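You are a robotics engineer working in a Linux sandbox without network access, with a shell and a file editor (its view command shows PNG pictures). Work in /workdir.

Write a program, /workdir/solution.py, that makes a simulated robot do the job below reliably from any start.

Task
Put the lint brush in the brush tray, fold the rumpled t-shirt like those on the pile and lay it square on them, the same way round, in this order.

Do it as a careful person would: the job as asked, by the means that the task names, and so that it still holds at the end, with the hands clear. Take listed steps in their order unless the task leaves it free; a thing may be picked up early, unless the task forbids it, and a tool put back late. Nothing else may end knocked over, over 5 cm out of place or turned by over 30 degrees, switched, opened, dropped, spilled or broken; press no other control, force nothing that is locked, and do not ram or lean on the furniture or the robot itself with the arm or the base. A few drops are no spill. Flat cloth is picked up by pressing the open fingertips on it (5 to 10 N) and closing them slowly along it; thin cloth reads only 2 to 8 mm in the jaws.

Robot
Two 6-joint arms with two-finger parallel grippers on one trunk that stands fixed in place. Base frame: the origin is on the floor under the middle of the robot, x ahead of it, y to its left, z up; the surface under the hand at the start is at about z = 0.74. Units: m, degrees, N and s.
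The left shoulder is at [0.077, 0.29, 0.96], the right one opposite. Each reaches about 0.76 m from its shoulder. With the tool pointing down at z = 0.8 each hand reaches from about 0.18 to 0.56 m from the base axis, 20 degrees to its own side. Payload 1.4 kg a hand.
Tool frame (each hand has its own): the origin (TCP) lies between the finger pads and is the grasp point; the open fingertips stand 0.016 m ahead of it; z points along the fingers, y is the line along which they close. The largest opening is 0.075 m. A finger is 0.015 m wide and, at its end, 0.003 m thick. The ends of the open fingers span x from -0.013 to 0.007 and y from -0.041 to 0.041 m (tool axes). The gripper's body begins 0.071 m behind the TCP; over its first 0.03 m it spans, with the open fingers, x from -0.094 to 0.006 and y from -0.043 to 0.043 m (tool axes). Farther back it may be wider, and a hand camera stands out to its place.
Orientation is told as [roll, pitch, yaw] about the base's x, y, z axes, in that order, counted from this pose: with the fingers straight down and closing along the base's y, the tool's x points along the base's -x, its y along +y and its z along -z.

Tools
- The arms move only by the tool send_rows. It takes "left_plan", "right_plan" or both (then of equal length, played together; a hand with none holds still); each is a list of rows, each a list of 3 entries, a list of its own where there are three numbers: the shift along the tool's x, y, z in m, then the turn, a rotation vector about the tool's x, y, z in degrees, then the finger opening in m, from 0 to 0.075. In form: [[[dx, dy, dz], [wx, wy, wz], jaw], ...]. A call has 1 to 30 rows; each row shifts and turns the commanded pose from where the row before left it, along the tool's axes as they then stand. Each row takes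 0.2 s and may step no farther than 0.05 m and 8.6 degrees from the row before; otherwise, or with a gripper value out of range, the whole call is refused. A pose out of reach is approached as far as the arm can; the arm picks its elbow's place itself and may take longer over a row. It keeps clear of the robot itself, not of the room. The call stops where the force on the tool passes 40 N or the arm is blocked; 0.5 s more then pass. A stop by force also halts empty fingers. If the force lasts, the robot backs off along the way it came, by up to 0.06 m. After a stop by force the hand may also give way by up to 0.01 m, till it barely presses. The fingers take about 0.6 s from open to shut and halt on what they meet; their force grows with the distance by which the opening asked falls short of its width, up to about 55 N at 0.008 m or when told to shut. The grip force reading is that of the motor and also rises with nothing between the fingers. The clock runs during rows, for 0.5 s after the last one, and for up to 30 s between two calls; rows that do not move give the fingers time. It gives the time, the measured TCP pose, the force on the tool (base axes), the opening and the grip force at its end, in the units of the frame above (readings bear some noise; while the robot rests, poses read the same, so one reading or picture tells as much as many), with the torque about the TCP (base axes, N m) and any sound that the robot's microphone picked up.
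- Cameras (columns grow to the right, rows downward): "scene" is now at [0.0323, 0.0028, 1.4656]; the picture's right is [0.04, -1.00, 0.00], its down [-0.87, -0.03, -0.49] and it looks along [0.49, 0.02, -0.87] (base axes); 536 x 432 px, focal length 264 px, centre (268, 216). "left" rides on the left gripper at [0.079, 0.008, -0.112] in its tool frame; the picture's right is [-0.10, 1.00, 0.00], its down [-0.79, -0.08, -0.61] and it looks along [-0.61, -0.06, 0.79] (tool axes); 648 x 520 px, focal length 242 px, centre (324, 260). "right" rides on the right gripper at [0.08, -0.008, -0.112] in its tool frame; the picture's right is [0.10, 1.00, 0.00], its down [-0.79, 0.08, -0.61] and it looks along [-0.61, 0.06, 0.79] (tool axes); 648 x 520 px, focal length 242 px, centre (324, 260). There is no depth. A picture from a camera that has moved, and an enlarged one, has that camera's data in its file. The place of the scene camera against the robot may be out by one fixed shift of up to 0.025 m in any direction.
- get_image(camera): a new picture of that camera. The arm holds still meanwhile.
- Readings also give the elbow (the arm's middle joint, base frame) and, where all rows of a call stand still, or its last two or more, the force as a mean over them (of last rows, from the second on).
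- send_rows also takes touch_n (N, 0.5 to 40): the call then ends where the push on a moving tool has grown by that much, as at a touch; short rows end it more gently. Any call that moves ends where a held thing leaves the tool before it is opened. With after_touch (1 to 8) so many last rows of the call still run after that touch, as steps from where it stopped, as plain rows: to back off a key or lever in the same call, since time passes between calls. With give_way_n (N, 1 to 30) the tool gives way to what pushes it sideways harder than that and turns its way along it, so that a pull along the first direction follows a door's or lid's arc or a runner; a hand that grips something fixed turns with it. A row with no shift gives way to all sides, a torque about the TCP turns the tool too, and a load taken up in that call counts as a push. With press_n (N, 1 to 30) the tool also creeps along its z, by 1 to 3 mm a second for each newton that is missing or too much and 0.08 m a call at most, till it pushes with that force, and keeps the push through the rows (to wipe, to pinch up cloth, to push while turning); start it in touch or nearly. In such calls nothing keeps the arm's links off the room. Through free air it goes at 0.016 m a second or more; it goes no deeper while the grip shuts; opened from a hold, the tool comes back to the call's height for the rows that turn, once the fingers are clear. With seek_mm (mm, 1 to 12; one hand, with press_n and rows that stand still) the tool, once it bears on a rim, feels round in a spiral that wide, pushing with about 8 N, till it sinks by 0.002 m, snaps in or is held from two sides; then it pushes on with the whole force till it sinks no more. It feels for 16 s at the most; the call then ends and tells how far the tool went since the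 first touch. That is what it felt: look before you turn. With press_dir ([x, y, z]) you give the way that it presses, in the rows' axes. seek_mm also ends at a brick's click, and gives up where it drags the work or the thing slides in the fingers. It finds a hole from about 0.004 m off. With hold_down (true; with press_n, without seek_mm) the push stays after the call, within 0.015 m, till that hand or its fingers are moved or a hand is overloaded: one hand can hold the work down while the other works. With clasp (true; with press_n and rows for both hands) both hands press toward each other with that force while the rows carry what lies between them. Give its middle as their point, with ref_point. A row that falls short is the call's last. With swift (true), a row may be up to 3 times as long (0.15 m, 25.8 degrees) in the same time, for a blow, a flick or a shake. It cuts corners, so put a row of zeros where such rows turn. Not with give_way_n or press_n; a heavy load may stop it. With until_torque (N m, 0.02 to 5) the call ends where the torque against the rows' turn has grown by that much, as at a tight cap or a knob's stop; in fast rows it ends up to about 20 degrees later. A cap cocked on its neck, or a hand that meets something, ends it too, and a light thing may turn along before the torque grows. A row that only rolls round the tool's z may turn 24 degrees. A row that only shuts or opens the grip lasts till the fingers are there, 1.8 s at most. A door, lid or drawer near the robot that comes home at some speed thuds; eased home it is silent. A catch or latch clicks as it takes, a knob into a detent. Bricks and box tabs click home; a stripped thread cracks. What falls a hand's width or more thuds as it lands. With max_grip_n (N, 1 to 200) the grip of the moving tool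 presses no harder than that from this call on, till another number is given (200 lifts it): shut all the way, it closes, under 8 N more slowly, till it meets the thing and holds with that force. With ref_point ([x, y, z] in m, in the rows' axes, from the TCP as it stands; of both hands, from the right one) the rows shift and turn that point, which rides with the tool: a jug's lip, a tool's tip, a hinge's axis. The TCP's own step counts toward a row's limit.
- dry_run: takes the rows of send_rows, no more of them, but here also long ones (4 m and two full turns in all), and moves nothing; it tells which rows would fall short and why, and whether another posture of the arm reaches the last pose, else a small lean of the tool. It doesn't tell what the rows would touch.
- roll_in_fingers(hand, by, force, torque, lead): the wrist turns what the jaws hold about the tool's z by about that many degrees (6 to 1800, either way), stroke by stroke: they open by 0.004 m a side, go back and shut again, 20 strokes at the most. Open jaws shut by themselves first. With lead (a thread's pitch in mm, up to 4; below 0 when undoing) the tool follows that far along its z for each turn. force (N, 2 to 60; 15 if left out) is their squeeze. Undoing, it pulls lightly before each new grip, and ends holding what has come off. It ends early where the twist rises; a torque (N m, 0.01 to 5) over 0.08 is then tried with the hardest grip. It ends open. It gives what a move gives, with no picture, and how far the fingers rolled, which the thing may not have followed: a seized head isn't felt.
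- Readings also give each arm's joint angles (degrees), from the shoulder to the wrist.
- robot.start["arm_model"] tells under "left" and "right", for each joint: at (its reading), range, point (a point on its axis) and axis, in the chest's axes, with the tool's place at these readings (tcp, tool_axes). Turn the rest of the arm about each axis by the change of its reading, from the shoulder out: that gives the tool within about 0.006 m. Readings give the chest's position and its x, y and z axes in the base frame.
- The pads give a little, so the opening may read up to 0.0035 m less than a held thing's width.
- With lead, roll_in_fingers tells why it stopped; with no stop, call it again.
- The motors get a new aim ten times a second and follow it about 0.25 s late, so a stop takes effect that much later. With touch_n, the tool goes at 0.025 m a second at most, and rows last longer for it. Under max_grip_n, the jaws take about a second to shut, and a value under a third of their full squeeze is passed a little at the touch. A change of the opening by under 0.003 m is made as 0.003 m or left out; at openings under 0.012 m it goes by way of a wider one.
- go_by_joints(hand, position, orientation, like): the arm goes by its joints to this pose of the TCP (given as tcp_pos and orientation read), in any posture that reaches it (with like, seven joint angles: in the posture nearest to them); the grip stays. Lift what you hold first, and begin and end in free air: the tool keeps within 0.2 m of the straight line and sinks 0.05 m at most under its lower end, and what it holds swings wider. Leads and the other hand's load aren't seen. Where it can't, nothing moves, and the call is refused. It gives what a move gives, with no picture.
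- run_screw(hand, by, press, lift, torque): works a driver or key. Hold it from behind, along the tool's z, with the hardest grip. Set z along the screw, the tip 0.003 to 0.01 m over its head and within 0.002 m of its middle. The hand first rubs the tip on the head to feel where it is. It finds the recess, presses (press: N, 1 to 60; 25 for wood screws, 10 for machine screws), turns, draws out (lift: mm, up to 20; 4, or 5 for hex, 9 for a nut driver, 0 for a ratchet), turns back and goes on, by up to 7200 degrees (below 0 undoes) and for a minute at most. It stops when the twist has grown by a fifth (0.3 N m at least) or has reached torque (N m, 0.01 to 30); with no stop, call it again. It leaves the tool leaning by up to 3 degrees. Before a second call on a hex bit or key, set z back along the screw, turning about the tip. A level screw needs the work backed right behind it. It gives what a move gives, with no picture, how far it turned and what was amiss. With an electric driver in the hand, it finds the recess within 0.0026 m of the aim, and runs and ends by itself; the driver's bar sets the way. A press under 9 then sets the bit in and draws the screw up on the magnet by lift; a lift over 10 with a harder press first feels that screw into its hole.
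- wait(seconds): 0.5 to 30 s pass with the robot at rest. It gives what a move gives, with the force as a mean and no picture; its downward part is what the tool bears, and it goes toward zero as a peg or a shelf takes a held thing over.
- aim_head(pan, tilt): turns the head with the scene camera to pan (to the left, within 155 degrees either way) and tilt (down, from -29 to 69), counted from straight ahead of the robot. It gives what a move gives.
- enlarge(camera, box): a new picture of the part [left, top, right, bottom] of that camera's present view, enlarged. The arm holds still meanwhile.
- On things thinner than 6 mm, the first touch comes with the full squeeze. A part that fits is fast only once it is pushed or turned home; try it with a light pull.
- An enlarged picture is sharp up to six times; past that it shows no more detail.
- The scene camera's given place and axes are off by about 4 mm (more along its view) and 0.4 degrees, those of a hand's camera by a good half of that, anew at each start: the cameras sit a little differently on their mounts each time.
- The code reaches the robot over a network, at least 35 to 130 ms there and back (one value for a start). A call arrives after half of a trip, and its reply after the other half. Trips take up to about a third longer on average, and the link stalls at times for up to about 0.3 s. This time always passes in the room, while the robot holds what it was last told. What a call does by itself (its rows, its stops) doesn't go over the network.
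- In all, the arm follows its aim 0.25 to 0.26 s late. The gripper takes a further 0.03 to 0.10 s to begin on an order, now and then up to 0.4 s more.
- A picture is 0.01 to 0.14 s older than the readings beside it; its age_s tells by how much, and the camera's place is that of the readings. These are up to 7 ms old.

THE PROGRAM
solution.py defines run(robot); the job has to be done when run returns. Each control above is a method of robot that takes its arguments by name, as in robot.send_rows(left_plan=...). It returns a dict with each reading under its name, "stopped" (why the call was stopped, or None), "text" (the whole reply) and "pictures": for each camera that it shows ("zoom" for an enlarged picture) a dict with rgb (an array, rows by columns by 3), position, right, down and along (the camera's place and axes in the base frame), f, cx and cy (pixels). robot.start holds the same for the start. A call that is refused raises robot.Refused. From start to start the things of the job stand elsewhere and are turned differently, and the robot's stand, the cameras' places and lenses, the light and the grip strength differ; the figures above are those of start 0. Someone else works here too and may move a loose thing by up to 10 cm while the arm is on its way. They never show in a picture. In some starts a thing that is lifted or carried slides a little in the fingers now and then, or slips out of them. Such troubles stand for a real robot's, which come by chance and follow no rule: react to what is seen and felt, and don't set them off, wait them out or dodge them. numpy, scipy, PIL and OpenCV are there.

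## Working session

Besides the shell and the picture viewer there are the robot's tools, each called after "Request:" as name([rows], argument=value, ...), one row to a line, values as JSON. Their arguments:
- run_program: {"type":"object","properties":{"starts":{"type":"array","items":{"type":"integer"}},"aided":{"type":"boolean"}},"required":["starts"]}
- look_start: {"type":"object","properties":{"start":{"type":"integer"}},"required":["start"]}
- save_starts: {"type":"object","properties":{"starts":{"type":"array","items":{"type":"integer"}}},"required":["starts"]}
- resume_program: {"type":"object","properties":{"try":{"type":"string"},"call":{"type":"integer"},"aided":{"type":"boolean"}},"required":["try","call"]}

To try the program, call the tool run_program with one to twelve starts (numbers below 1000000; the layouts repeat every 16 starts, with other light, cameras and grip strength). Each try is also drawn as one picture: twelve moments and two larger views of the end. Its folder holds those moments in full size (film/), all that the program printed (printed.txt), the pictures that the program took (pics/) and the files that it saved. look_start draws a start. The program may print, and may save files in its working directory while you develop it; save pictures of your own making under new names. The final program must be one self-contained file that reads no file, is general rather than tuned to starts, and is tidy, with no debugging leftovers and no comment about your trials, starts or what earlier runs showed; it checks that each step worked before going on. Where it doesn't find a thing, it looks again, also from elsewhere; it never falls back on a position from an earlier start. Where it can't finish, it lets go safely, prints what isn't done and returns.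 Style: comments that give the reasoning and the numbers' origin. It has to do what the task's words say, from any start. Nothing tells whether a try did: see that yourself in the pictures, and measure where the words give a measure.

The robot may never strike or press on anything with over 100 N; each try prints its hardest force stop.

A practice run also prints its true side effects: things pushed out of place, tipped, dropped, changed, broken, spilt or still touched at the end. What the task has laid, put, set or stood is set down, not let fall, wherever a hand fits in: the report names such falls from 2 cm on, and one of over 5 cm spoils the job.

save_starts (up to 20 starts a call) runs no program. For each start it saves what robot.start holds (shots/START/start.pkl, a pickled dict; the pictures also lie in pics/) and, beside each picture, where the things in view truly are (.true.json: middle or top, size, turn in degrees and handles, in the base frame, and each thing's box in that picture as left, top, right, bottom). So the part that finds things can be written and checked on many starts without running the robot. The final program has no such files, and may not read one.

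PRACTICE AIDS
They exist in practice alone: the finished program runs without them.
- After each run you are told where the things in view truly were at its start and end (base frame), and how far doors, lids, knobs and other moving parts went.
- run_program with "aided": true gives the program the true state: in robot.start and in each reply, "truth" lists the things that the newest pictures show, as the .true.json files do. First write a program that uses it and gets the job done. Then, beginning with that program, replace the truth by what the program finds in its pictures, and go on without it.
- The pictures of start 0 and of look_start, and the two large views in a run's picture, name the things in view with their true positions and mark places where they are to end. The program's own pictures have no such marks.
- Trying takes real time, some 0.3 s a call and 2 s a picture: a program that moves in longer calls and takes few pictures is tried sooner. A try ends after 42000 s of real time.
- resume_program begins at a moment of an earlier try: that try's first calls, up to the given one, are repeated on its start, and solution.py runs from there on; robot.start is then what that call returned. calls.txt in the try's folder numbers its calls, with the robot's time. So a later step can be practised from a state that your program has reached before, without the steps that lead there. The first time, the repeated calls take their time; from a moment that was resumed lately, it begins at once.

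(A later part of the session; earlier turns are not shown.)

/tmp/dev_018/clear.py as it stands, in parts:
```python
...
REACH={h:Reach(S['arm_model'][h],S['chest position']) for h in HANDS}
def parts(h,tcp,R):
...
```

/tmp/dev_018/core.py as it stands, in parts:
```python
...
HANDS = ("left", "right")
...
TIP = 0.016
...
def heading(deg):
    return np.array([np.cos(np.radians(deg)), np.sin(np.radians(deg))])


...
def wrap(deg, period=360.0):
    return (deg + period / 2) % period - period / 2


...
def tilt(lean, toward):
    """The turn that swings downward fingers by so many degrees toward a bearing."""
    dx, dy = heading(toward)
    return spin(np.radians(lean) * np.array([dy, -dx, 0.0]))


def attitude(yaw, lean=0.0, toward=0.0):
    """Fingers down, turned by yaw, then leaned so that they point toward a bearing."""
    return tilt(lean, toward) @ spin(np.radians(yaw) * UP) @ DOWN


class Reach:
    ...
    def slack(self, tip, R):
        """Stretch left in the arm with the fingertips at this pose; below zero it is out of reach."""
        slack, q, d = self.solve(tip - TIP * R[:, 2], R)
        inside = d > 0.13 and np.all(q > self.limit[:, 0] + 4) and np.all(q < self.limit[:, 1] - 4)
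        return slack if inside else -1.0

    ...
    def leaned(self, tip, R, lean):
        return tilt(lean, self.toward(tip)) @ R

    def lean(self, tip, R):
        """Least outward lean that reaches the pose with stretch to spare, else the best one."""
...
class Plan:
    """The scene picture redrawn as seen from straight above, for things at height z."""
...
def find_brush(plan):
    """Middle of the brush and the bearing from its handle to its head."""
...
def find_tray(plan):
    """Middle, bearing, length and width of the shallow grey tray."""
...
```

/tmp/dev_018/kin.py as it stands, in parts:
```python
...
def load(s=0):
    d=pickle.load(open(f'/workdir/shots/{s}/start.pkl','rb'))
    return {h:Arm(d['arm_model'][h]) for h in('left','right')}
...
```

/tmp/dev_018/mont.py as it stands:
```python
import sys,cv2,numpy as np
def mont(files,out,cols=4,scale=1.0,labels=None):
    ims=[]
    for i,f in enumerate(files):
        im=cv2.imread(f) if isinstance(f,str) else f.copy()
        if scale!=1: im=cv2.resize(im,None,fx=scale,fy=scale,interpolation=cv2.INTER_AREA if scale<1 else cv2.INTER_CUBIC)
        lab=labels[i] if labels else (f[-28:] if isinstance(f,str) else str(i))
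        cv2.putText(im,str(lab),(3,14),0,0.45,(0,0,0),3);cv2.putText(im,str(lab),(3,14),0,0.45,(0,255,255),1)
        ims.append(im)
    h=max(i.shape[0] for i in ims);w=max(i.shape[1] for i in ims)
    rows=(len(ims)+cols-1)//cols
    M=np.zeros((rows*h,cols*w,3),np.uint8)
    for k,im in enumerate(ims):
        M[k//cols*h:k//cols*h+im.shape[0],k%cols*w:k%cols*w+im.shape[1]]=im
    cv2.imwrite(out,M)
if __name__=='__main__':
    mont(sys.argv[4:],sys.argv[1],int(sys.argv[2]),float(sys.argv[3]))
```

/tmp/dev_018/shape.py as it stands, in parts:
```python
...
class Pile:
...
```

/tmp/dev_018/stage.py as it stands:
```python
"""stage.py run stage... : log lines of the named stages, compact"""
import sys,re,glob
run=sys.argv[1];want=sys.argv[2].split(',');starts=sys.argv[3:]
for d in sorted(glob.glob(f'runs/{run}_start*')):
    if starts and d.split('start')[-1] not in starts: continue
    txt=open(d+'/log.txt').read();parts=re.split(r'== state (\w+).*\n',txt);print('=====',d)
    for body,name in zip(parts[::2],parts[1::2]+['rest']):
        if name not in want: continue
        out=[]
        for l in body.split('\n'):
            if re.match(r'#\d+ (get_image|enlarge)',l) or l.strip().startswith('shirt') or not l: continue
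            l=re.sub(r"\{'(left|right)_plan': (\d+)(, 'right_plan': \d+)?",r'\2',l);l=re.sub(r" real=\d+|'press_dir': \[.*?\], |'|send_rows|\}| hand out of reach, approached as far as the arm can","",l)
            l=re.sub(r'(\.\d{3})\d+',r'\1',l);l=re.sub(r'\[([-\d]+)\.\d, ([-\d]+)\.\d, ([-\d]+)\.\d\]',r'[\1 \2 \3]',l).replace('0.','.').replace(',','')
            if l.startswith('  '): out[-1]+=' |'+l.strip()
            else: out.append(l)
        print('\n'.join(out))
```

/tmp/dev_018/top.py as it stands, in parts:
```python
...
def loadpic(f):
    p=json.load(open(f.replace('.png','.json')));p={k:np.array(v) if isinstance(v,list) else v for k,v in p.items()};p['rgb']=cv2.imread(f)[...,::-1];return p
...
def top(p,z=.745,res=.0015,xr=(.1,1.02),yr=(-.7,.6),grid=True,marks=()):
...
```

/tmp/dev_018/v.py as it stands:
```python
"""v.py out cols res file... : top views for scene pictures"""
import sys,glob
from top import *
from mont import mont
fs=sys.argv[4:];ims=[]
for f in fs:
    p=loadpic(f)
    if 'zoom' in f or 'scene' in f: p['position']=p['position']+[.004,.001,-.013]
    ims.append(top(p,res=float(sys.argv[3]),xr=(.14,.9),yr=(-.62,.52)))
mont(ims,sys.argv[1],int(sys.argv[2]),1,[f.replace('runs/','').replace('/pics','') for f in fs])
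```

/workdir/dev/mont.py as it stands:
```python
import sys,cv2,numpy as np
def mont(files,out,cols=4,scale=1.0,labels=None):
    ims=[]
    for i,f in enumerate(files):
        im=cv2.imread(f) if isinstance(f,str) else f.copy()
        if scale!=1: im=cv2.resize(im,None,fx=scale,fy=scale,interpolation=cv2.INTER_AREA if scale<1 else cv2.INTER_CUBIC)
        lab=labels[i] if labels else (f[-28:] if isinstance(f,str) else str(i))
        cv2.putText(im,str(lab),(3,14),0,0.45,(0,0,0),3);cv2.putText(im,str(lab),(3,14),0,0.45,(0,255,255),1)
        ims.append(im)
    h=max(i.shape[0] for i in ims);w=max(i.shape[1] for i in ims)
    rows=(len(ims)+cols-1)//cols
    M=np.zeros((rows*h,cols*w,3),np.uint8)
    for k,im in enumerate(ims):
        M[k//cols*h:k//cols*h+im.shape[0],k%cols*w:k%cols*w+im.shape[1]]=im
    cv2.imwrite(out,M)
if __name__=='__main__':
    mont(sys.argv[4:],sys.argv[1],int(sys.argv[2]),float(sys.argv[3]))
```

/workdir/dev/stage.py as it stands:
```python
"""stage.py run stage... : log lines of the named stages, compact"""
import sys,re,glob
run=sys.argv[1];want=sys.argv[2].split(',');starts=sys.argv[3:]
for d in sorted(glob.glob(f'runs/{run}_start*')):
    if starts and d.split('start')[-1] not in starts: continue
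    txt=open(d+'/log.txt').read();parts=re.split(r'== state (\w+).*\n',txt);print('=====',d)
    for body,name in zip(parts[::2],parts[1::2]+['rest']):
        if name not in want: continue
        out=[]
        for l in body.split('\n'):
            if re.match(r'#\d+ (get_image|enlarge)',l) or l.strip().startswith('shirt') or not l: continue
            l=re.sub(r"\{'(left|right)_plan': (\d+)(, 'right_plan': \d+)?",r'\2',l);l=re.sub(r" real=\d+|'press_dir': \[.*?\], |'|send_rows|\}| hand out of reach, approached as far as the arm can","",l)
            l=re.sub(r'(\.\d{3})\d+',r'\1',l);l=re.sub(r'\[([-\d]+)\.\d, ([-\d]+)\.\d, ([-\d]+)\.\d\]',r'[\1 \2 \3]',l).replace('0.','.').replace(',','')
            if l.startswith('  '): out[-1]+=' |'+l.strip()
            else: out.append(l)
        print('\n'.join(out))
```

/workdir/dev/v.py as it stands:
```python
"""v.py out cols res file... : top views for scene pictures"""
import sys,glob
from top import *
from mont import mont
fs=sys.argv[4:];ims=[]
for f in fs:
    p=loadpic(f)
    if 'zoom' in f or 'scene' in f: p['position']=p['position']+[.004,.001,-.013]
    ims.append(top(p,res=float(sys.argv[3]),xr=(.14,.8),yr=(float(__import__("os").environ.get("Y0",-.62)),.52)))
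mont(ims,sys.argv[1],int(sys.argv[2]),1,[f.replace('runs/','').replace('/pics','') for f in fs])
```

View /workdir/view/a.png

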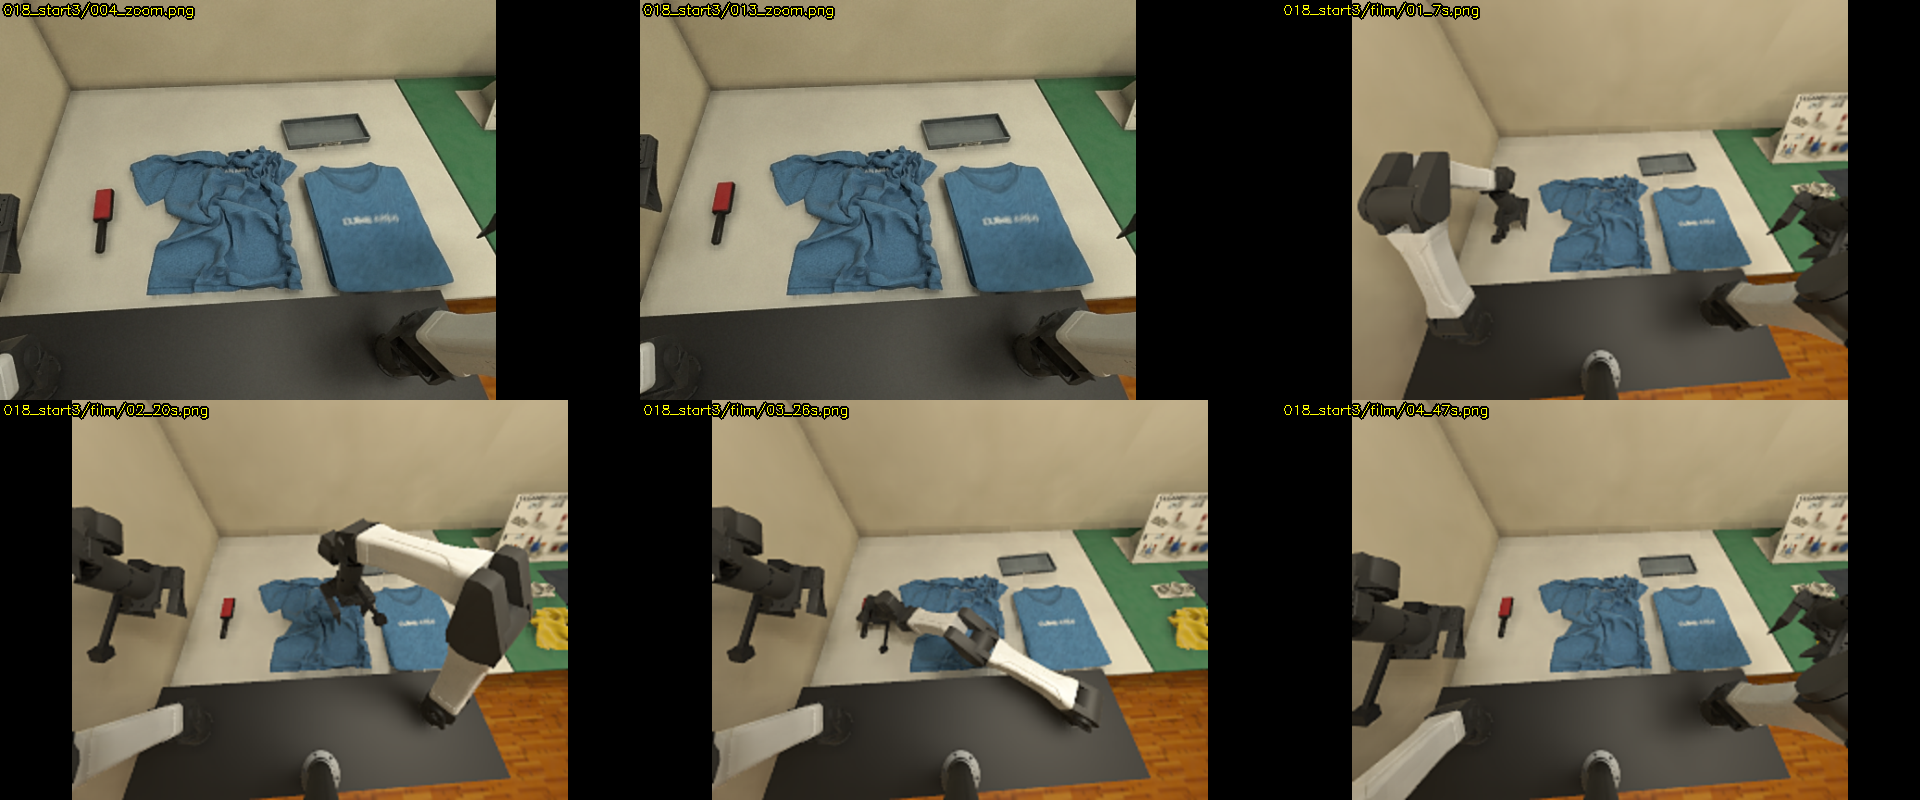

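```bash
cd /workdir; grep -h "STOP" runs/*/log.txt | sed 's/.*STOP//' | cut -c1-150 | sed 's/[0-9.]\+/N/g' | sort | uniq -c | sort -rn | head; grep -ho "!![a-z ]*: .*" runs/*/log.txt | sed 's/[0-9.]\+/N/g' | cut -c1-130| sort | uniq -c | sort -rn | head -8; for d in runs/0{07,08,09,10,13,15,16,18}_*; do echo -n "$d: "; grep -A1 "'max_grip_n': 30\|'max_grip_n': 200}" $d/log.txt | grep -o " w [0-9.]*" | head -3 | tr '\n' ' '; echo; done | awk '{printf "%s | ", $0} NR%3==0{print ""}'; python3 - <<'E'
import json
for s in range(16):
    t=json.load(open(f'shots/{s}/pics/000_scene.true.json'))['things']
    print(s,[(x.get('centre') or x.get('top'))[:2]+[x['yaw']] for x in t if 'brush' in x['name']],end='; ')
E
```

```text
      6  stopped in row N (left hand): the force on the tool passed its limit at N N (the readings are from after the stop); the commanded pose is now the me
      3  stopped in row N (right hand): the held thing left the tool; the commanded pose is now the measured one
      2  stopped in row N (left hand): the arm was blocked (arm near the other arm); the commanded pose is now the measured one !!left hand out of reach, app
      1  stopped in row N (right hand): the force on the tool passed its limit at N N (the readings are from after the stop); the commanded pose is now the m
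      1  stopped in row N (left hand): the held thing left the tool; the commanded pose is now the measured one
      1  stopped in row N (left hand): the force on the tool passed its limit at N N (the readings are from after the stop); the commanded pose is now the m
      1  stopped in row N (left hand): the arm was blocked (forearm on the other arm); the commanded pose is now the measured one !!right hand out of reach, a
      1  stopped in row N (left hand): the arm was blocked (forearm on the other arm); the commanded pose is now the measured one
      1  stopped in row N (left hand): the arm was blocked (forearm on something outside); the commanded pose is now the measured one
      1  stopped in row N (left hand): the arm was blocked (arm near the other arm); the commanded pose is now the measured one
runs/007_start0:  w 0.0216  w 0.0222  | runs/007_start1:  w 0.0216  w 0.0233  w 0.0449  | runs/007_start2:  w 0.0215  w 0.0226  w 0.0446  | 
runs/007_start3:  w 0.0216  w 0.0326  w 0.0454  | runs/007_start4:  w 0.0213  w 0.0216  w 0.0456  | runs/007_start5:  w 0.0353  w 0.0228  w 0.045  | 
runs/008_start0:  w 0.0216  w 0.022  w 0.0451  | runs/008_start1:  w 0.0216  w 0.0231  w 0.0451  | runs/008_start2:  w 0.0215  w 0.0226  w 0.0446  | 
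runs/008_start3:  w 0.0214  w 0.0322  w 0.045  | runs/008_start4:  w 0.0213  w 0.0216  w 0.0447  | runs/008_start5:  w 0.0355  w 0.0  w 0.0446  | 
runs/009_start0:  w 0.0213  w 0.0238  w 0.0453  | runs/009_start1:  w 0.0216  w 0.024  w 0.0453  | runs/009_start2:  w 0.0215  w 0.0243  w 0.0454  | 
runs/009_start3:  w 0.0214  w 0.0322  w 0.045  | runs/009_start4:  w 0.0213  w 0.0225  w 0.0453  | runs/009_start5:  w 0.0471  w 0.0331  w 0.045  | 
runs/010_start0:  w 0.0216  w 0.024  w 0.0453  | runs/010_start1:  w 0.0213  w 0.0312  w 0.0447  | runs/010_start2:  w 0.0215  w 0.0241  w 0.0446  | 
runs/010_start3:  w 0.0216  w 0.0318  w 0.0446  | runs/010_start4:  w 0.0213  w 0.0237  w 0.0453  | runs/010_start5:  w 0.0469  w 0.0331  w 0.0446  | 
runs/013_start22:  | runs/013_start38:  | runs/013_start54:  | 
runs/013_start6:  | runs/013_start70:  | runs/013_start86:  | 
runs/015_start22:  | runs/015_start38:  | runs/015_start54:  | 
runs/015_start6:  | runs/015_start70:  | runs/015_start86:  | 
runs/016_start0:  w 0.0216  w 0.0224  w 0.0455  | runs/016_start1:  w 0.0213  w 0.0242  w 0.0451  | runs/016_start2:  w 0.0215  w 0.0236  w 0.0454  | 
runs/016_start3:  w 0.0216  w 0.032  w 0.0448  | runs/016_start4:  w 0.0213  w 0.0231  w 0.0453  | runs/016_start5:  w 0.0469  w 0.0327  w 0.0452  | 
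runs/018_start0:  w 0.0216  w 0.024  w 0.0444  | runs/018_start1:  w 0.0216  w 0.0244  w 0.0447  | runs/018_start2:  w 0.0215  w 0.0236  w 0.0452  | 
runs/018_start3:  w 0.0  w 0.0  w 0.0451  | runs/018_start4:  w 0.0213  w 0.0234  w 0.0453  | runs/018_start5:  w 0.0469  w 0.0336  w 0.0445  | 
0 [[0.439, 0.333, -24.0], [0.726, -0.392, -59.0]]; 1 [[0.401, 0.337, -8.0], [0.686, -0.323, -90.0]]; 2 [[0.332, 0.304, -35.0], [0.738, -0.373, -80.0]]; 3 [[0.41, 0.292, 5.0]]; 4 [[0.328, 0.245, -20.0]]; 5 [[0.399, 0.276, 18.0]]; 6 [[0.502, 0.333, 4.0], [0.71, -0.353, -71.0]]; 7 [[0.441, 0.303, -21.0], [0.677, -0.358, -80.0], [0.677, -0.358, -80.0]]; 8 [[0.351, 0.264, -6.0], [0.753, -0.282, -85.0]]; 9 [[0.404, 0.315, -45.0], [0.696, -0.401, -85.0]]; 10 [[0.452, 0.317, 6.0], [0.73, -0.36, -95.0]]; 11 [[0.47, 0.322, 12.0]]; 12 [[0.38, 0.317, -44.0], [0.699, -0.361, -61.0]]; 13 [[0.43, 0.331, 23.0], [0.697, -0.382, -69.0]]; 14 [[0.354, 0.29, 6.0]]; 15 [[0.346, 0.245, -34.0]]; 
```

```bash
cd /workdir; cat > /tmp/t.py <<'E'
import sys,glob;sys.path.insert(0,'/workdir/dev')
from shape import *
from top import loadpic
import json
for r in ('016','018'):
  for s in range(6):
    z=sorted(glob.glob(f'runs/{r}_start{s}/pics/*zoom.png'));p=loadpic(z[0]);p['position']=p['position']+[.004,.001,-.013]
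    plan=Plan(p,TABLE+.005,WORK);t=json.load(open(f'shots/{s}/pics/000_scene.true.json'))['things'][0]
    m,y=find_brush(plan);pile=Pile(plan);tr=find_tray(plan)
    p2=loadpic(z[1]);p2['position']=p2['position']+[.004,.001,-.013];m2,y2=find_brush(Plan(p2,TABLE+.005,WORK))
    print(r,s,'brush err',(m-t['centre'][:2]).round(3),round(y-t['yaw']),'pile',(pile.middle-[.372,-.398]).round(3),round(pile.length,3),round(pile.width,3),round(pile.yaw,1),'relay',m2.round(3),round(y2),'tray',np.round(tr[0],3),np.round(tr[1:],3),p['position'].round(3))
E
python3 /tmp/t.py; python3 dev/stage.py 018 brush 5 | cut -c1-150 | head -18; python3 dev/stage.py 018 rest 5 | cut -c1-150 | head -30
```

```text
016 0 brush err [-0.006  0.005] -1 pile [-0.008  0.003] 0.36 0.285 0.0 relay [0.313 0.221] -5 tray [ 0.733 -0.392] [-58.753   0.289   0.128] [ 0.042 -0.003  1.458]
016 1 brush err [-0.003  0.004] -1 pile [-0.003  0.008] 0.357 0.283 0.9 relay [0.31  0.212] -7 tray [ 0.694 -0.313] [-88.958   0.279   0.135] [ 0.042 -0.003  1.458]
016 2 brush err [-0.    -0.009] -2 pile [-0.011 -0.006] 0.354 0.283 0.4 relay [0.305 0.211] -5 tray [ 0.736 -0.38 ] [-80.451   0.283   0.134] [ 0.042 -0.003  1.458]
016 3 brush err [-0.005  0.006] -1 pile [-0.008 -0.001] 0.359 0.287 0.8 relay [0.308 0.22 ] -9 tray [ 0.693 -0.365] [-85.855   0.285   0.136] [ 0.042 -0.003  1.458]
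016 4 brush err [-0.002 -0.001] -1 pile [-0.012 -0.002] 0.354 0.281 0.0 relay [0.306 0.215] -8 tray [ 0.738 -0.347] [76.809  0.275  0.136] [ 0.042 -0.003  1.458]
016 5 brush err [ 0.013 -0.002] -1 pile [ 0.003 -0.008] 0.362 0.289 0.0 relay [0.308 0.213] -3 tray [ 0.776 -0.32 ] [-78.811   0.288   0.137] [ 0.042 -0.003  1.458]
018 0 brush err [-0.006  0.005] -1 pile [-0.01   0.003] 0.36 0.285 0.0 relay [0.311 0.217] -7 tray [ 0.733 -0.392] [-58.595   0.289   0.128] [ 0.042 -0.003  1.458]
018 1 brush err [-0.003  0.004] -1 pile [-0.003  0.008] 0.357 0.284 0.8 relay [0.311 0.214] -7 tray [ 0.695 -0.313] [-90.      0.277   0.137] [ 0.042 -0.003  1.458]
018 2 brush err [-0.    -0.009] -1 pile [-0.011 -0.006] 0.354 0.283 0.4 relay [0.305 0.211] -6 tray [ 0.736 -0.38 ] [-80.538   0.283   0.133] [ 0.042 -0.003  1.458]
018 3 brush err [-0.005  0.006] -1 pile [-0.008 -0.001] 0.359 0.287 0.8 relay [0.431 0.36 ] 2 tray [ 0.693 -0.365] [-85.855   0.285   0.136] [ 0.042 -0.003  1.458]
018 4 brush err [-0.002 -0.001] -1 pile [-0.013 -0.002] 0.354 0.283 0.6 relay [0.306 0.217] -7 tray [ 0.737 -0.347] [76.908  0.275  0.136] [ 0.042 -0.003  1.458]
018 5 brush err [ 0.013 -0.002] -1 pile [ 0.003 -0.008] 0.362 0.289 0.0 relay [0.308 0.217] -2 tray [ 0.776 -0.32 ] [-78.811   0.288   0.136] [ 0.042 -0.003  1.458]
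===== runs/018_start5
#1 aim_head {pan: -3 tilt: 57 t=1.2
#3  11 t=4.0 |l [.202 .329 1.024] [0 -15 0] F [1 -0 0] w .075 g .1 |r [.179 -.479 1.003] [-0 -10 -50] F [2 -1 2] w .075 g .1
#5  11 t=6.8 |l [.380 .264 .765] [-0 -0 16] F [-0 -0 2] w .06 g .0
#6  1 t=7.5 |l [.379 .264 .763] [-0 -0 16] F [0 -0 3] w .06 g .1
#7  1 t=8.3 |l [.380 .264 .759] [-0 -0 16] F [-3 -0 5] w .06 g .0
#8  2 max_grip_n: 30 t=9.8 |l [.378 .265 .755] [0 -0 16] F [-1 0 2] w .046 g 27.1
#9  10 t=12.4 |l [.271 .218 .761] [-0 -0 -4] F [-0 -0 1] w .046 g 28.4
#10  1 t=13.3 |l [.270 .218 .761] [0 -0 -4] F [1 0 0] w .06 g .0
#11  9 t=15.7 |l [.296 .35 1.039] [0 -19 0] F [-3 -1 -5] w .073 g .0
#13  9 t=18.1 |r [.303 -.100 .952] [-0 -0 19] F [-5 -4 -2] w .075 g .0
#14  14 t=21.4 |r [.275 .218 .775] [15 -5 -2] F [1 -0 2] w .06 g .1
#15  1 t=22.1 |r [.274 .216 .770] [15 -5 -2] F [5 8 4] w .06 g .0
#16  1 t=22.9 !!right: row 1 (row 1: the arm would meet the robots body; short by .006 m and .0 degrees) |r [.274 .216 .770] [15 -5 -2] F [4 6 3] w .0
#17  2 max_grip_n: 30 t=24.8 |r [.274 .214 .767] [15 -5 -2] F [1 0 1] w .033 g 29.5
#18  24 t=3.2 |r [.748 -.292 .806] [48 -6 -80] F [-17 2 1] w .033 g 29.4
#19  5 t=31.8 |r [.751 -.292 .770] [49 -6 -81] F [-3 -0 2] w .033 g 29.0
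#20  1 max_grip_n: 200 t=32.7 |r [.754 -.291 .774] [50 -6 -81] F [-7 0 3] w .044 g .1
===== runs/018_start5
#25  23 t=43.1 |r [.611 .007 .798] [-1 -39 25] F [-13 -6 1] w .034 g .0
sight right [.624 .018] [-.012  .01 ] .052
#27  2 t=44.1 |r [.593 .015 .765] [-1 -39 25] F [7 3 -0] w .034 g .0
#28  1 t=44.9 |r [.586 .017 .766] [-1 -38 26] F [13 7 -4] w .034 g .0
#29  1 t=45.6 |r [.585 .017 .770] [-1 -38 26] F [1 -0 -1] w .034 g .0
#30  2 t=46.5 |r [.590 .02 .771] [-1 -40 26] F [-1 -0 1] w .034 g .2
#31  10 press_n: 5 max_grip_n: 35 t=52.5 |r [.605 .031 .756] [-0 -45 25] F [-5 -4 7] w .0 g 46.1
#32  2 t=53.4 |r [.582 .016 .766] [-1 -38 26] F [1 0 -1] w .0 g 45.5
#33  1 t=54.6 |r [.612 .011 .828] [-1 -40 25] F [-8 -4 0] w .035 g .1
sight right [.624 .018] [-.03   .014] .053
#35  2 t=55.6 |r [.601 .006 .774] [-1 -40 25] F [-0 -0 3] w .035 g .0
#36  2 t=56.6 |r [.605 .008 .759] [-0 -41 25] F [-2 0 3] w .035 g .0
#37  10 press_n: 7 max_grip_n: 35 t=61.7 |r [.623 .020 .755] [-0 -46 25] F [-6 -2 8] w .000 g 6.2
#38  2 t=62.7 |r [.598 .004 .762] [-1 -38 25] F [7 4 -3] w .000 g 59.8
#39  1 t=63.9 |r [.612 .012 .814] [-1 -39 25] F [-3 -2 0] w .034 g .0
sight right [.624 .018] [-.024  .008] .059
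#41  2 t=65.0 |r [.598 .005 .765] [-1 -38 25] F [0 1 -0] w .034 g .0
#42  1 t=65.7 |r [.594 .005 .764] [-1 -38 26] F [6 3 -3] w .034 g .0
#43  1 t=66.5 |r [.602 .006 .779] [-1 -38 25] F [-9 -5 0] w .034 g .1
#44  2 t=67.4 |r [.607 .01 .777] [-1 -40 25] F [0 1 2] w .034 g .0
#45  10 press_n: 9 max_grip_n: 35 t=74.3 |r [.638 .028 .755] [0 -49 25] F [-0 0 8] w .0 g 45.7
#46  2 t=75.3 |r [.612 .013 .760] [-0 -41 25] F [12 7 -1] w .0 g 45.9
```

```bash
cd /workdir; cat > /tmp/t.py <<'E'
import sys,glob;sys.path.insert(0,'/workdir/dev')
from shape import *
from top import loadpic,top
from mont import mont
ims=[]
for r in ('010','016','018'):
  for s in range(6):
    z=sorted(glob.glob(f'runs/{r}_start{s}/pics/*zoom.png'));p=loadpic(z[2]);p['position']=p['position']+[.004,.001,-.013]
    plan=Plan(p,TABLE+.005,WORK);b=find_brush(plan);tr=find_tray(plan)
    ims.append(top(p,res=.0012,xr=(.6,.88),yr=(-.55,-.15),grid=False))
    if b is None or tr is None: print(r,s,b,tr);continue
    y=wrap(tr[1]+90,180)-90
    print(r,s,'along %.3f out %.3f'%((b[0]-tr[0])@heading(y),(b[0]-tr[0])@heading(y+90)),round(wrap(b[1]-y)))
mont(ims,'view/a.png',6,1)
E
python3 /tmp/t.py; grep -B3 -A2 "held thing left" runs/*/log.txt | cut -c1-170 | head -30
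```

```text
010 0 along -0.742 out -0.044 51
010 1 along -0.571 out -0.365 83
010 2 along -0.653 out -0.329 76
010 3 along -0.609 out -0.341 77
010 4 along -0.450 out -0.549 97
010 5 along -0.612 out -0.358 76
016 0 along 0.014 out -0.003 -4
016 1 along -0.006 out -0.007 2
016 2 along 0.024 out 0.007 178
016 3 along 0.018 out -0.026 179
016 4 along 0.012 out -0.000 -177
016 5 along 0.012 out 0.025 -1
018 0 along 0.012 out 0.004 -14
018 1 along -0.005 out -0.011 1
018 2 along 0.024 out -0.001 179
018 3 along -0.743 out -0.221 89
018 4 along 0.014 out 0.004 -179
018 5 along 0.002 out 0.028 -4
runs/007_start4/log.txt-#24 send_rows {'left_plan': 3, 'right_plan': 3} t=42.5 real=35
runs/007_start4/log.txt-      l [0.2293, 0.1459, 0.7639] [0.3, -0.5, -90.1] F [-0.2, -0.5, 2.6] w 0.0399 g 0.2
runs/007_start4/log.txt-      r [0.2212, -0.1771, 0.7645] [-0.6, -0.2, 90.1] F [0.4, -1.3, 3.6] w 0.0399 g 0.1
runs/007_start4/log.txt:#25 send_rows {'left_plan': 9, 'right_plan': 9, 'press_n': 6} t=45.5 real=64 STOP stopped in row 7 (right hand): the held thing left the tool; the
runs/007_start4/log.txt-      l [0.2263, 0.1474, 0.7581] [0.0, 0.3, -90.2] F [0.4, 0.3, 0.3] w 0.0132 g 0.1
runs/007_start4/log.txt-      r [0.2209, -0.1799, 0.7634] [-0.8, 1.0, 89.9] F [0.9, 0.5, 2.1] w 0.015 g 0.5
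--
runs/010_start1/log.txt-      l [0.3652, 0.3466, 0.7593] [-0.1, -0.7, -8.6] F [0.2, -0.1, 2.2] w 0.0601 g 0.0
runs/010_start1/log.txt-#8 send_rows {'left_plan': 2, 'max_grip_n': 30} t=10.8 real=7
runs/010_start1/log.txt-      l [0.3651, 0.347, 0.7592] [-0.1, -0.7, -8.9] F [0.9, 0.4, 2.4] w 0.0213 g 26.6
runs/010_start1/log.txt:#9 send_rows {'left_plan': 11} t=13.6 real=9 STOP stopped in row 9 (left hand): the held thing left the tool; the commanded pose is now the measur
runs/010_start1/log.txt-      l [0.2734, 0.217, 0.7898] [-0.3, -0.5, -5.0] F [0.0, -0.4, 0.4] w 0.0 g 4.6
runs/010_start1/log.txt-#10 send_rows {'left_plan': 1} t=14.8 real=9
--
runs/010_start1/log.txt-      r [0.2897, 0.2541, 0.77] [24.0, -6.7, -7.6] F [-5.0, -11.0, 3.8] w 0.0312 g 27.5
runs/010_start1/log.txt-#18 send_rows {'right_plan': 22} t=31.7 real=20
runs/010_start1/log.txt-      r [0.6642, -0.2817, 0.8032] [23.3, -2.6, -88.9] F [-18.0, 0.0, -0.7] w 0.031 g 26.8
runs/010_start1/log.txt:#19 send_rows {'right_plan': 5} t=33.9 real=22 STOP stopped in row 5 (right hand): the held thing left the tool; the commanded pose is now the mea
runs/010_start1/log.txt-      r [0.6798, -0.2813, 0.7782] [26.7, -1.9, -89.1] F [-3.5, 0.2, 0.3] w 0.0 g 0.0
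runs/010_start1/log.txt-#20 send_rows {'right_plan': 1, 'max_grip_n': 200} t=35.4 real=22
--
runs/014_start2/log.txt-#12 send_rows {'left_plan': 3, 'right_plan': 3} t=159.3 real=198
runs/014_start2/log.txt-      l [0.5056, 0.2366, 0.769] [0.1, -0.7, -0.3] F [0.4, -0.5, 2.6] w 0.035 g 0.1
runs/014_start2/log.txt-      r [0.517, -0.2191, 0.766] [-1.1, -0.9, 0.0] F [-4.1, -0.8, 3.1] w 0.0353 g 0.1
runs/014_start2/log.txt:#13 send_rows {'left_plan': 10, 'right_plan': 10, 'press_n': 24, 'press_dir': [0.0, 0.0, 1.0], 'max_grip_n': 35} t=161.7 real=229 STOP stopped in 
runs/014_start2/log.txt-      l [0.5048, 0.2317, 0.7656] [-1.3, -0.2, -0.3] F [3.3, -0.2, 1.4] w 0.0205 g 0.6
runs/014_start2/log.txt-      r [0.517, -0.2186, 0.7626] [-0.6, -0.6, 0.0] F [5.9, 0.3, 1.4] w 0.0188 g 0.1
```

View /workdir/view/a.png

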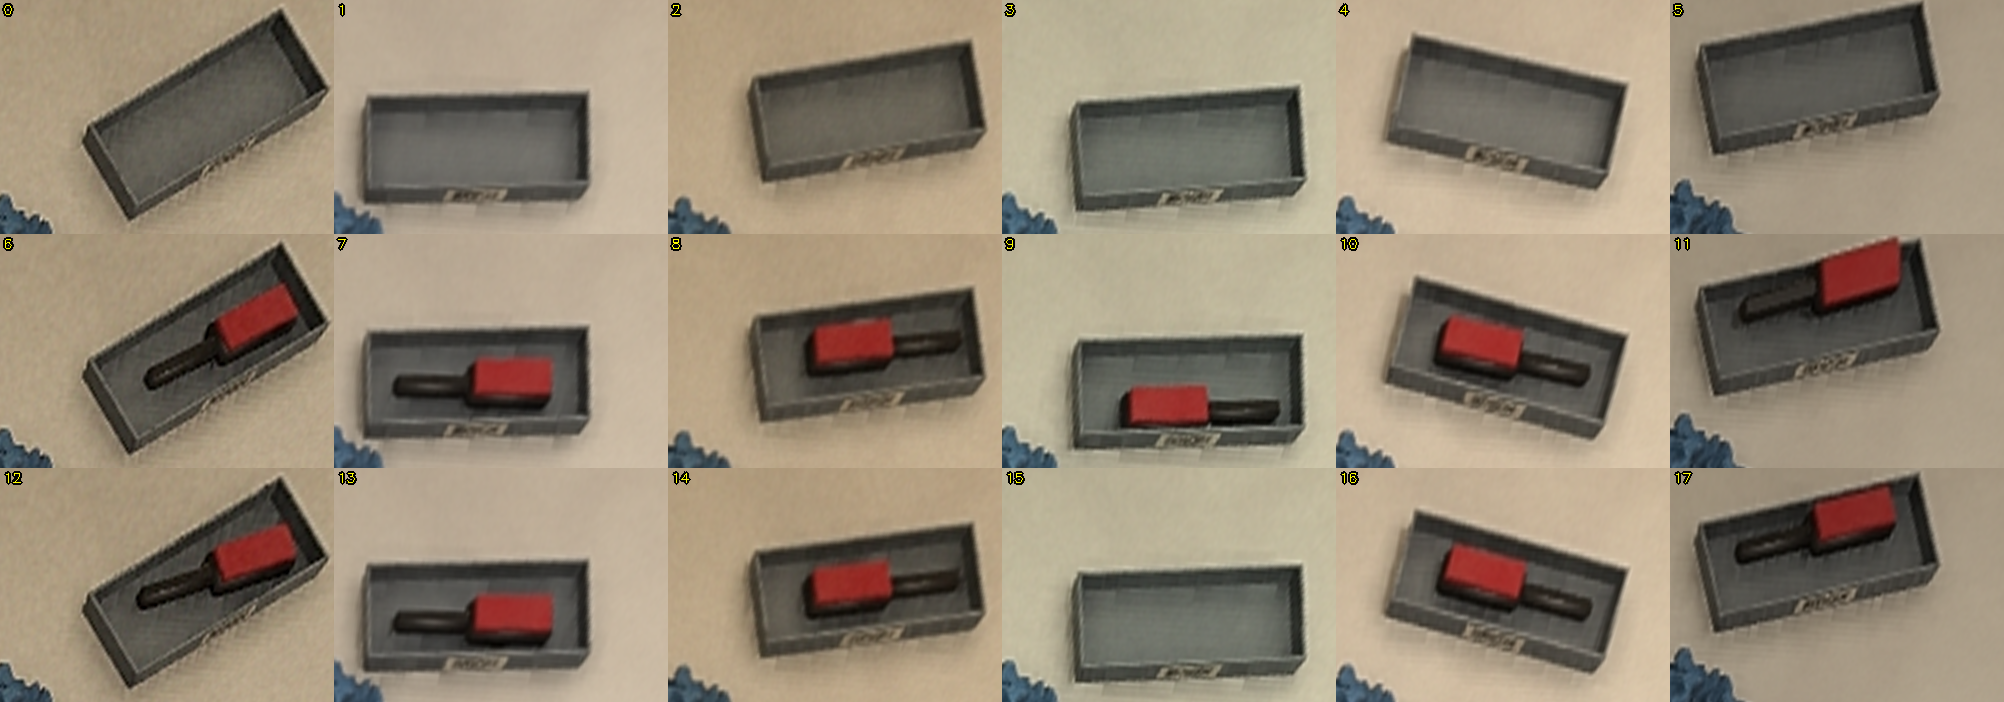

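```bash
cd /workdir; sed -n '/^class Line/,/^def fold_far/p' dev/old/cloth2.py | grep -v '^$' | head -90; ls runs/017_start1/pics | tr '\n' ' '; grep -v "^#.*get_image\|shirt" runs/017_start1/log.txt | grep -i "span\|sight\|far" | head -12; cat /tmp/sim.py
```

```text
class Line:
    """The shirt held along y between both hands, as on a clothes line."""
    R = {"left": attitude(-90, 20, 90), "right": attitude(90)}
    def __init__(self, body, span, left=0.41):
        self.body, self.span, self.left = body, span, left
    def move(self, path, step=0.04, rest=0, **how):
        ways = {h: [] for h in HANDS}
        for x, z, *skew in path:
            for h, y, dx in (("left", self.left, 0), ("right", self.left - self.span, sum(skew))):
                ways[h].append((np.array([x - dx, y, z]), tilt(np.clip(220 * (z - 0.95), 0, 75), 0) @ self.R[h], None))
        self.last = path[-1]
        self.body.must(ways, step=step, rest=rest, **how)
    def measured(self):
        return self.body.pose("left")[0][1] - self.body.pose("right")[0][1]
    def tighten(self, lag):
        """Draw the hands apart till the cloth holds them back by this much."""
        for _ in range(5):
            behind = self.span - self.measured()
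            self.body.robot.log('span', round(self.span, 3), round(behind, 3))
            if behind > 0.03:
                break
            self.span += max(0.02, 0.035 - behind)
            self.move([self.last], step=0.02, rest=1)
        self.span += lag - (self.span - self.measured())
def lay(body, line, lag=0.03, near=0.22, out=0.7, mid=0.62, top=1.32):
    line.move([(0.52, top)], rest=1)
    line.tighten(lag)
    body.robot.get_image(camera="scene")
    line.move([(0.5, top + 0.01), (out, top - 0.02, 0.03), (mid, 1.13), (near + 0.09, 0.85), (near, 0.785), (near, 0.752)], step=[0.02, 0.047, 0.047, 0.04, 0.03, 0.02])
    line.span = line.measured() + 0.01
    line.move([line.last])
    body.release()
    body.park()
def spread(body, pile, from_tip=0.2, inset=0.022, hem_in=0.105, **how):
    plan = body.look()
    mask = shirt_mask(plan, pile.mask)
    edge = outline(plan, mask)
    corner = edge[np.argmax(edge @ [-1, 1])]
    tip = edge[np.argmax(edge @ [0.6, 1])]
    hem = ends_of_line(plan, mask, corner - [0, hem_in], np.array([1.0, 0]))[0] + [0.016, 0]
    shoulder = ends_of_line(plan, mask, tip - [0, from_tip], np.array([1.0, 0]))[1] - [inset, 0]
    take(body, plan, pile, {"left": (shoulder, attitude(-15), 0.035)}, force=5)
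    body.must({"left": [(at(shoulder + [0.03, 0.02], 0.83), None, None), (np.array([0.58, 0.3, 0.87]), attitude(-70), None)]})
    take(body, plan, pile, {"right": (hem, attitude(90), 0.04)})
    line = Line(body, 0.52)
    line.move([(0.52, 0.98, 0.13)])
    line.span = 0.58
    lay(body, line, **how)
def turn_over(body, pile, inward=0.018, **how):
    plan = body.look()
    mask = shirt_mask(plan, pile.mask)
    edge = outline(plan, mask)
    f = far_side(edge)
    axis, across = f["axis"], f["across"]
    hem, _ = ends_of_line(plan, mask, f["point"] - across * (BODY / 2 - HALF), axis)
    shoulder = f["top"][np.argmax((f["top"] - f["collar"]) @ across > 0.063)]
    pts = {"left": shoulder - inward * axis, "right": hem + inward * axis}
    body.robot.log('turn', f["collar"], *np.round([f["sharp"], f["inward"], f["up"], f["bent"], bearing(axis)], 3), hem, shoulder)
    take(body, plan, pile, {h: (pts[h], Line.R[h], 0.035) for h in HANDS})
    line = Line(body, np.linalg.norm(pts["left"] - pts["right"]) + 0.01)
    line.move([(0.5, 0.93)])
    lay(body, line, **how)
065_zoom.json 065_zoom.png 067_right.json 067_right.png 075_right.json 075_right.png 077_right.json 077_right.png 078_zoom.json 078_zoom.png 083_zoom.json 083_zoom.png 086_right.json 086_right.png 092_right.json 092_right.png 094_right.json 094_right.png 095_zoom.json 095_zoom.png 100_zoom.json 100_zoom.png 102_right.json 102_right.png 108_right.json 108_right.png 110_right.json 110_right.png 111_zoom.json 111_zoom.png 117_zoom.json 117_zoom.png sight right [ 0.47  -0.201] [-0.006 -0.011] 0.009
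sight right [ 0.38  -0.199] [-0.004 -0.012] 0.008
sight right [ 0.3   -0.179] [ 0.    -0.003] 0.023
import sys,os;sys.path.insert(0,'/workdir/dev')
import fake,cloth,dbg,shape,motion
from cloth import *
from top import loadpic
os.makedirs('/tmp/f_start0',exist_ok=True)
Z='/workdir/runs/016_start1/pics/030_zoom.png'
base=loadpic(Z)
def paint(poly):
    """the start picture with the shirt replaced by a polygon"""
    p=dict(base);im=p['rgb'].copy();q=dict(p,position=p['position']+[.004,.001,-.013])
    P=lambda pts:np.round(project(q,[(x,y,.745) for x,y in pts])).astype(np.int32)
    cv2.fillPoly(im,[P([(.19,.3),(.66,.3),(.66,-.18),(.63,-.25),(.19,-.25)])],[200,185,165]);cv2.fillPoly(im,[P(poly)],[65,105,145]);p['rgb']=im;return p
DOWNP=[(.215,.435),(.6,.435),(.6,.05),(.66,.02),(.72,-.08),(.5,-.2),(.44,-.225),(.43,-.21),(.36,-.2),(.29,-.21),(.278,-.225),(.215,-.205)]
STRIP=[(.215,.435),(.5,.435),(.5,-.205),(.44,-.225),(.43,-.21),(.36,-.2),(.29,-.21),(.278,-.225),(.215,-.205)]
PACK=[(.218,-.2),(.5,-.2),(.5,.14),(.44,.16),(.43,.145),(.36,.135),(.29,.145),(.278,.16),(.218,.14)]
class F(fake.Fake):
    cur=base
    def enlarge(s,**k): return {'pictures':{'zoom':s.cur}}
os.chdir('/tmp/f_start0');f=F([]);r=dbg.Spy(f);b=Body(r);b.face_table();b.park();b.view=loadpic('/workdir/runs/016_start1/pics/002_scene.png')
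cloth.sight=lambda plan,near,pile,guess:(guess,0)
g0=Body.glance
def glance(self,hand,xy,z=.745,size=.12):
    p=g0(self,hand,xy,z,size);p.blue[:]=False;return p
Body.glance=glance
pile=Pile(b.look());print(pile.middle,pile.length,pile.width,pile.yaw)
def stage(n,fn,poly=None,**k):
    print('--',n,'from call',f.t)
    if poly: f.cur=paint(poly)
    fn(b,pile,**k)
if __name__=='__main__':
    stage('spread',spread);stage('far',fold_far,DOWNP);stage('over',fold_over,STRIP);stage('stack',stack,PACK);print(f.now['clock'])
```

```bash
cd /workdir; Y0=-.3 python3 dev/v.py view/a.png 3 0.0015 $(ls runs/017_start1/pics/*zoom.png | tail -3)
```

```text
(no output)
```

View /workdir/view/a.png

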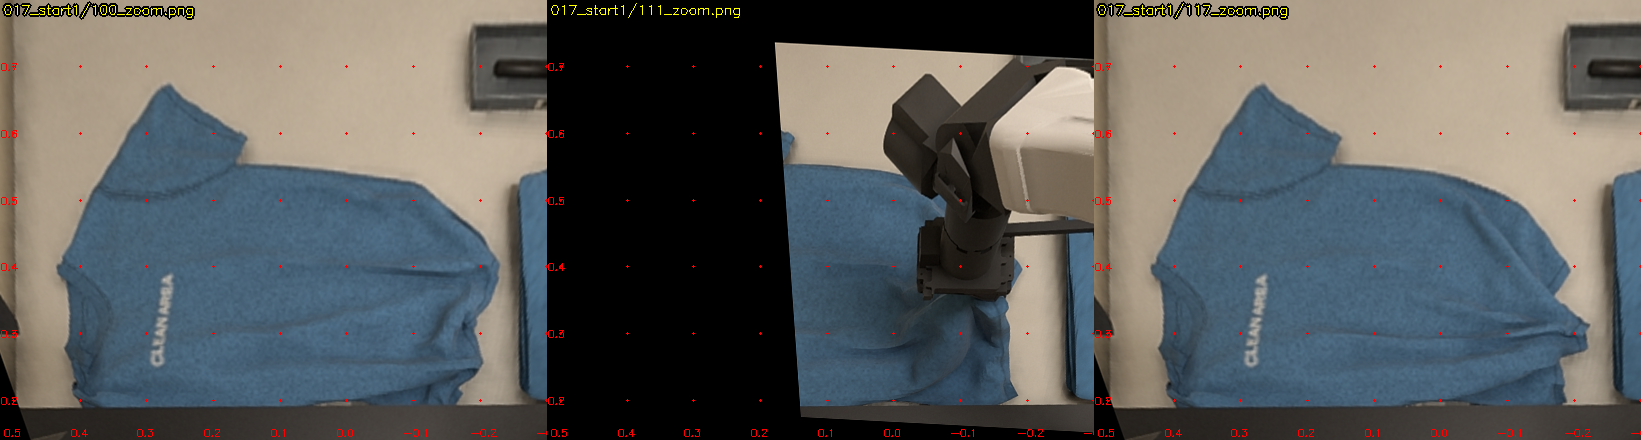

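```bash
cd /workdir; cat > /tmp/t.py <<'E'
import sys;sys.path.insert(0,'/workdir/dev')
from clear import *
def tcp(q): return q[0]-TIP*q[1][:,2],q[1]
def armarm(poses):
    P={h:parts(h,*tcp(poses[h])) for h in HANDS};out=[]
    for k,(a,ra) in P['left'].items():
        for m,(b,rb) in P['right'].items(): out.append((round(np.linalg.norm(a[:,None]-b,axis=2).min()-ra-rb,3),f'L{k}-R{m}'))
    return min(out)
A=np.array
for z in (.75,.85,1.0,1.11):
  for yl,ln,bk,y in ((0,0,18,-.19),(0,25,10,-.19),(0,35,10,-.19),(0,45,10,-.19),(-20,35,0,-.19),(-20,45,0,-.19),(0,60,0,-.19),(0,35,10,-.15),(0,45,0,-.13)):
    row=[]
    for yr,lr in ((0,0),(20,0),(0,20),(0,40)):
        L=(A([.23,y,z]),tilt(ln,-90)@tilt(bk,180)@attitude(yl));R=(A([.47,min(y,-.19) if z<.8 else y,z]),tilt(lr,90)@attitude(yr))
        L=L[0],REACH['left'].leaned(*L,REACH['left'].lean(*L));R=R[0],REACH['right'].leaned(*R,REACH['right'].lean(*R))
        row.append(armarm({'left':L,'right':R}))
    print(z,yl,ln,bk,y,round(REACH['left'].slack(*L),3),[f'{c} {n}' for c,n in row])
E
python3 /tmp/t.py
```

```text
0.75 0 0 18 -0.19 0.014 ['0.028 Lneck-Rcam', '0.027 Lfore-Rfore', '0.054 Lhand-Rcam', '0.072 Lrail-Rcam']
0.75 0 25 10 -0.19 0.073 ['0.054 Lhand-Rcam', '0.069 Lrail-Rcam', '0.071 Lrail-Rcam', '0.094 Lrail-Rcam']
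0.75 0 35 10 -0.19 0.106 ['0.063 Lrail-Rcam', '0.078 Lrail-Rcam', '0.082 Lrail-Rcam', '0.107 Lrail-Rcam']
0.75 0 45 10 -0.19 0.135 ['0.071 Lrail-Rcam', '0.089 Lrail-Rcam', '0.094 Lrail-Rcam', '0.12 Lrail-Rcam']
0.75 -20 35 0 -0.19 0.125 ['0.064 Lrail2-Rcam', '0.081 Lrail2-Rcam', '0.086 Lrail2-Rcam', '0.113 Lrail2-Rcam']
0.75 -20 45 0 -0.19 0.157 ['0.074 Lrail2-Rcam', '0.093 Lrail2-Rcam', '0.099 Lrail2-Rcam', '0.127 Lrail2-Rcam']
0.75 0 60 0 -0.19 0.193 ['0.103 Lrail-Rcam', '0.123 Lrail-Rcam', '0.129 Lrail-Rcam', '0.154 Lrail-Rcam']
0.75 0 35 10 -0.15 0.138 ['0.081 Lrail-Rcam', '0.102 Lrail-Rcam', '0.11 Lrail-Rcam', '0.139 Lrail-Rcam']
0.75 0 45 0 -0.13 0.213 ['0.121 Lrail-Rcam', '0.144 Lrail-Rcam', '0.154 Lrail-Rcam', '0.185 Lrail-Rcam']
0.85 0 0 18 -0.19 0.023 ['0.024 Lfore-Rfore', '0.015 Lfore-Rfore', '0.059 Lfore-Rfore', '0.081 Lrail-Rcam']
0.85 0 25 10 -0.19 0.059 ['0.054 Lhand-Rcam', '0.051 Lfore-Rfore', '0.071 Lrail-Rcam', '0.094 Lrail-Rcam']
0.85 0 35 10 -0.19 0.095 ['0.063 Lrail-Rcam', '0.078 Lrail-Rcam', '0.082 Lrail-Rcam', '0.107 Lrail-Rcam']
0.85 0 45 10 -0.19 0.129 ['0.071 Lrail-Rcam', '0.089 Lrail-Rcam', '0.094 Lrail-Rcam', '0.12 Lrail-Rcam']
0.85 -20 35 0 -0.19 0.109 ['0.064 Lrail2-Rcam', '0.081 Lrail2-Rcam', '0.086 Lrail2-Rcam', '0.113 Lrail-Rupper']
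0.85 -20 45 0 -0.19 0.147 ['0.074 Lrail2-Rcam', '0.093 Lrail2-Rcam', '0.099 Lrail2-Rcam', '0.127 Lrail2-Rcam']
0.85 0 60 0 -0.19 0.201 ['0.103 Lrail-Rcam', '0.123 Lrail-Rcam', '0.129 Lrail-Rcam', '0.15 Lfinger-Rbase']
0.85 0 35 10 -0.15 0.126 ['0.063 Lrail-Rcam', '0.078 Lrail-Rcam', '0.082 Lrail-Rcam', '0.107 Lrail-Rcam']
0.85 0 45 0 -0.13 0.204 ['0.087 Lrail-Rcam', '0.104 Lrail-Rcam', '0.109 Lrail-Rcam', '0.135 Lrail-Rcam']
1.0 0 0 18 -0.19 0.048 ['0.037 Lrail-Rcam', '0.056 Lrail-Rcam', '0.071 Lrail-Rcam', '0.102 Lfinger-Rupper']
1.0 0 25 10 -0.19 0.048 ['0.036 Lrail-Rcam', '0.055 Lrail-Rcam', '0.07 Lrail-Rcam', '0.102 Lfinger-Rupper']
1.0 0 35 10 -0.19 0.049 ['0.033 Lrail-Rcam', '0.053 Lrail-Rcam', '0.069 Lrail-Rcam', '0.102 Lfinger-Rupper']
1.0 0 45 10 -0.19 0.076 ['0.04 Lrail-Rcam', '0.061 Lrail-Rcam', '0.077 Lrail-Rcam', '0.103 Lfinger-Rupper']
1.0 -20 35 0 -0.19 0.046 ['0.034 Lrail2-Rcam', '0.055 Lrail2-Rcam', '0.071 Lrail2-Rcam', '0.087 Lrail-Rupper']
1.0 -20 45 0 -0.19 0.087 ['0.046 Lrail2-Rcam', '0.069 Lrail2-Rcam', '0.085 Lrail2-Rcam', '0.102 Lfinger-Rupper']
1.0 0 60 0 -0.19 0.158 ['0.075 Lrail-Rcam', '0.096 Lrail-Rcam', '0.104 Lfinger-Rupper', '0.104 Lfinger-Rupper']
1.0 0 35 10 -0.15 0.064 ['0.029 Lrail-Rcam', '0.052 Lrail-Rcam', '0.067 Lrail-Rcam', '0.103 Lrail-Rcam']
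1.0 0 45 0 -0.13 0.138 ['0.057 Lrail-Rcam', '0.081 Lrail-Rcam', '0.096 Lrail-Rcam', '0.132 Lrail-Rcam']
1.11 0 0 18 -0.19 0.055 ['0.055 Lrail2-Rcam', '0.076 Lrail-Rfore', '0.097 Lrail-Rcam', '0.099 Lfinger-Rupper']
1.11 0 25 10 -0.19 0.054 ['0.054 Lrail-Rcam', '0.077 Lrail-Rfore', '0.096 Lrail-Rcam', '0.099 Lfinger-Rupper']
1.11 0 35 10 -0.19 0.056 ['0.051 Lrail-Rcam', '0.076 Lrail-Rcam', '0.093 Lrail-Rcam', '0.1 Lfinger-Rupper']
1.11 0 45 10 -0.19 0.047 ['0.045 Lrail-Rcam', '0.07 Lrail-Rcam', '0.088 Lrail-Rcam', '0.1 Lfinger-Rupper']
1.11 -20 35 0 -0.19 0.053 ['0.059 Lrail2-Rcam', '0.064 Lrail-Rfore', '0.095 Lrail-Rfore', '0.098 Lfinger-Rupper']
1.11 -20 45 0 -0.19 0.056 ['0.057 Lrail2-Rcam', '0.068 Lrail-Rfore', '0.099 Lrail-Rfore', '0.099 Lfinger-Rupper']
1.11 0 60 0 -0.19 0.093 ['0.064 Lrail-Rcam', '0.09 Lrail-Rcam', '0.104 Lfinger-Rcam', '0.1 Lfinger-Rupper']
1.11 0 35 10 -0.15 0.053 ['0.052 Lrail-Rcam', '0.075 Lrail-Rcam', '0.091 Lrail-Rcam', '0.123 Lfinger-Rupper']
1.11 0 45 0 -0.13 0.064 ['0.06 Lrail-Rcam', '0.084 Lrail-Rcam', '0.099 Lrail-Rcam', '0.137 Lfinger-Rupper']
```

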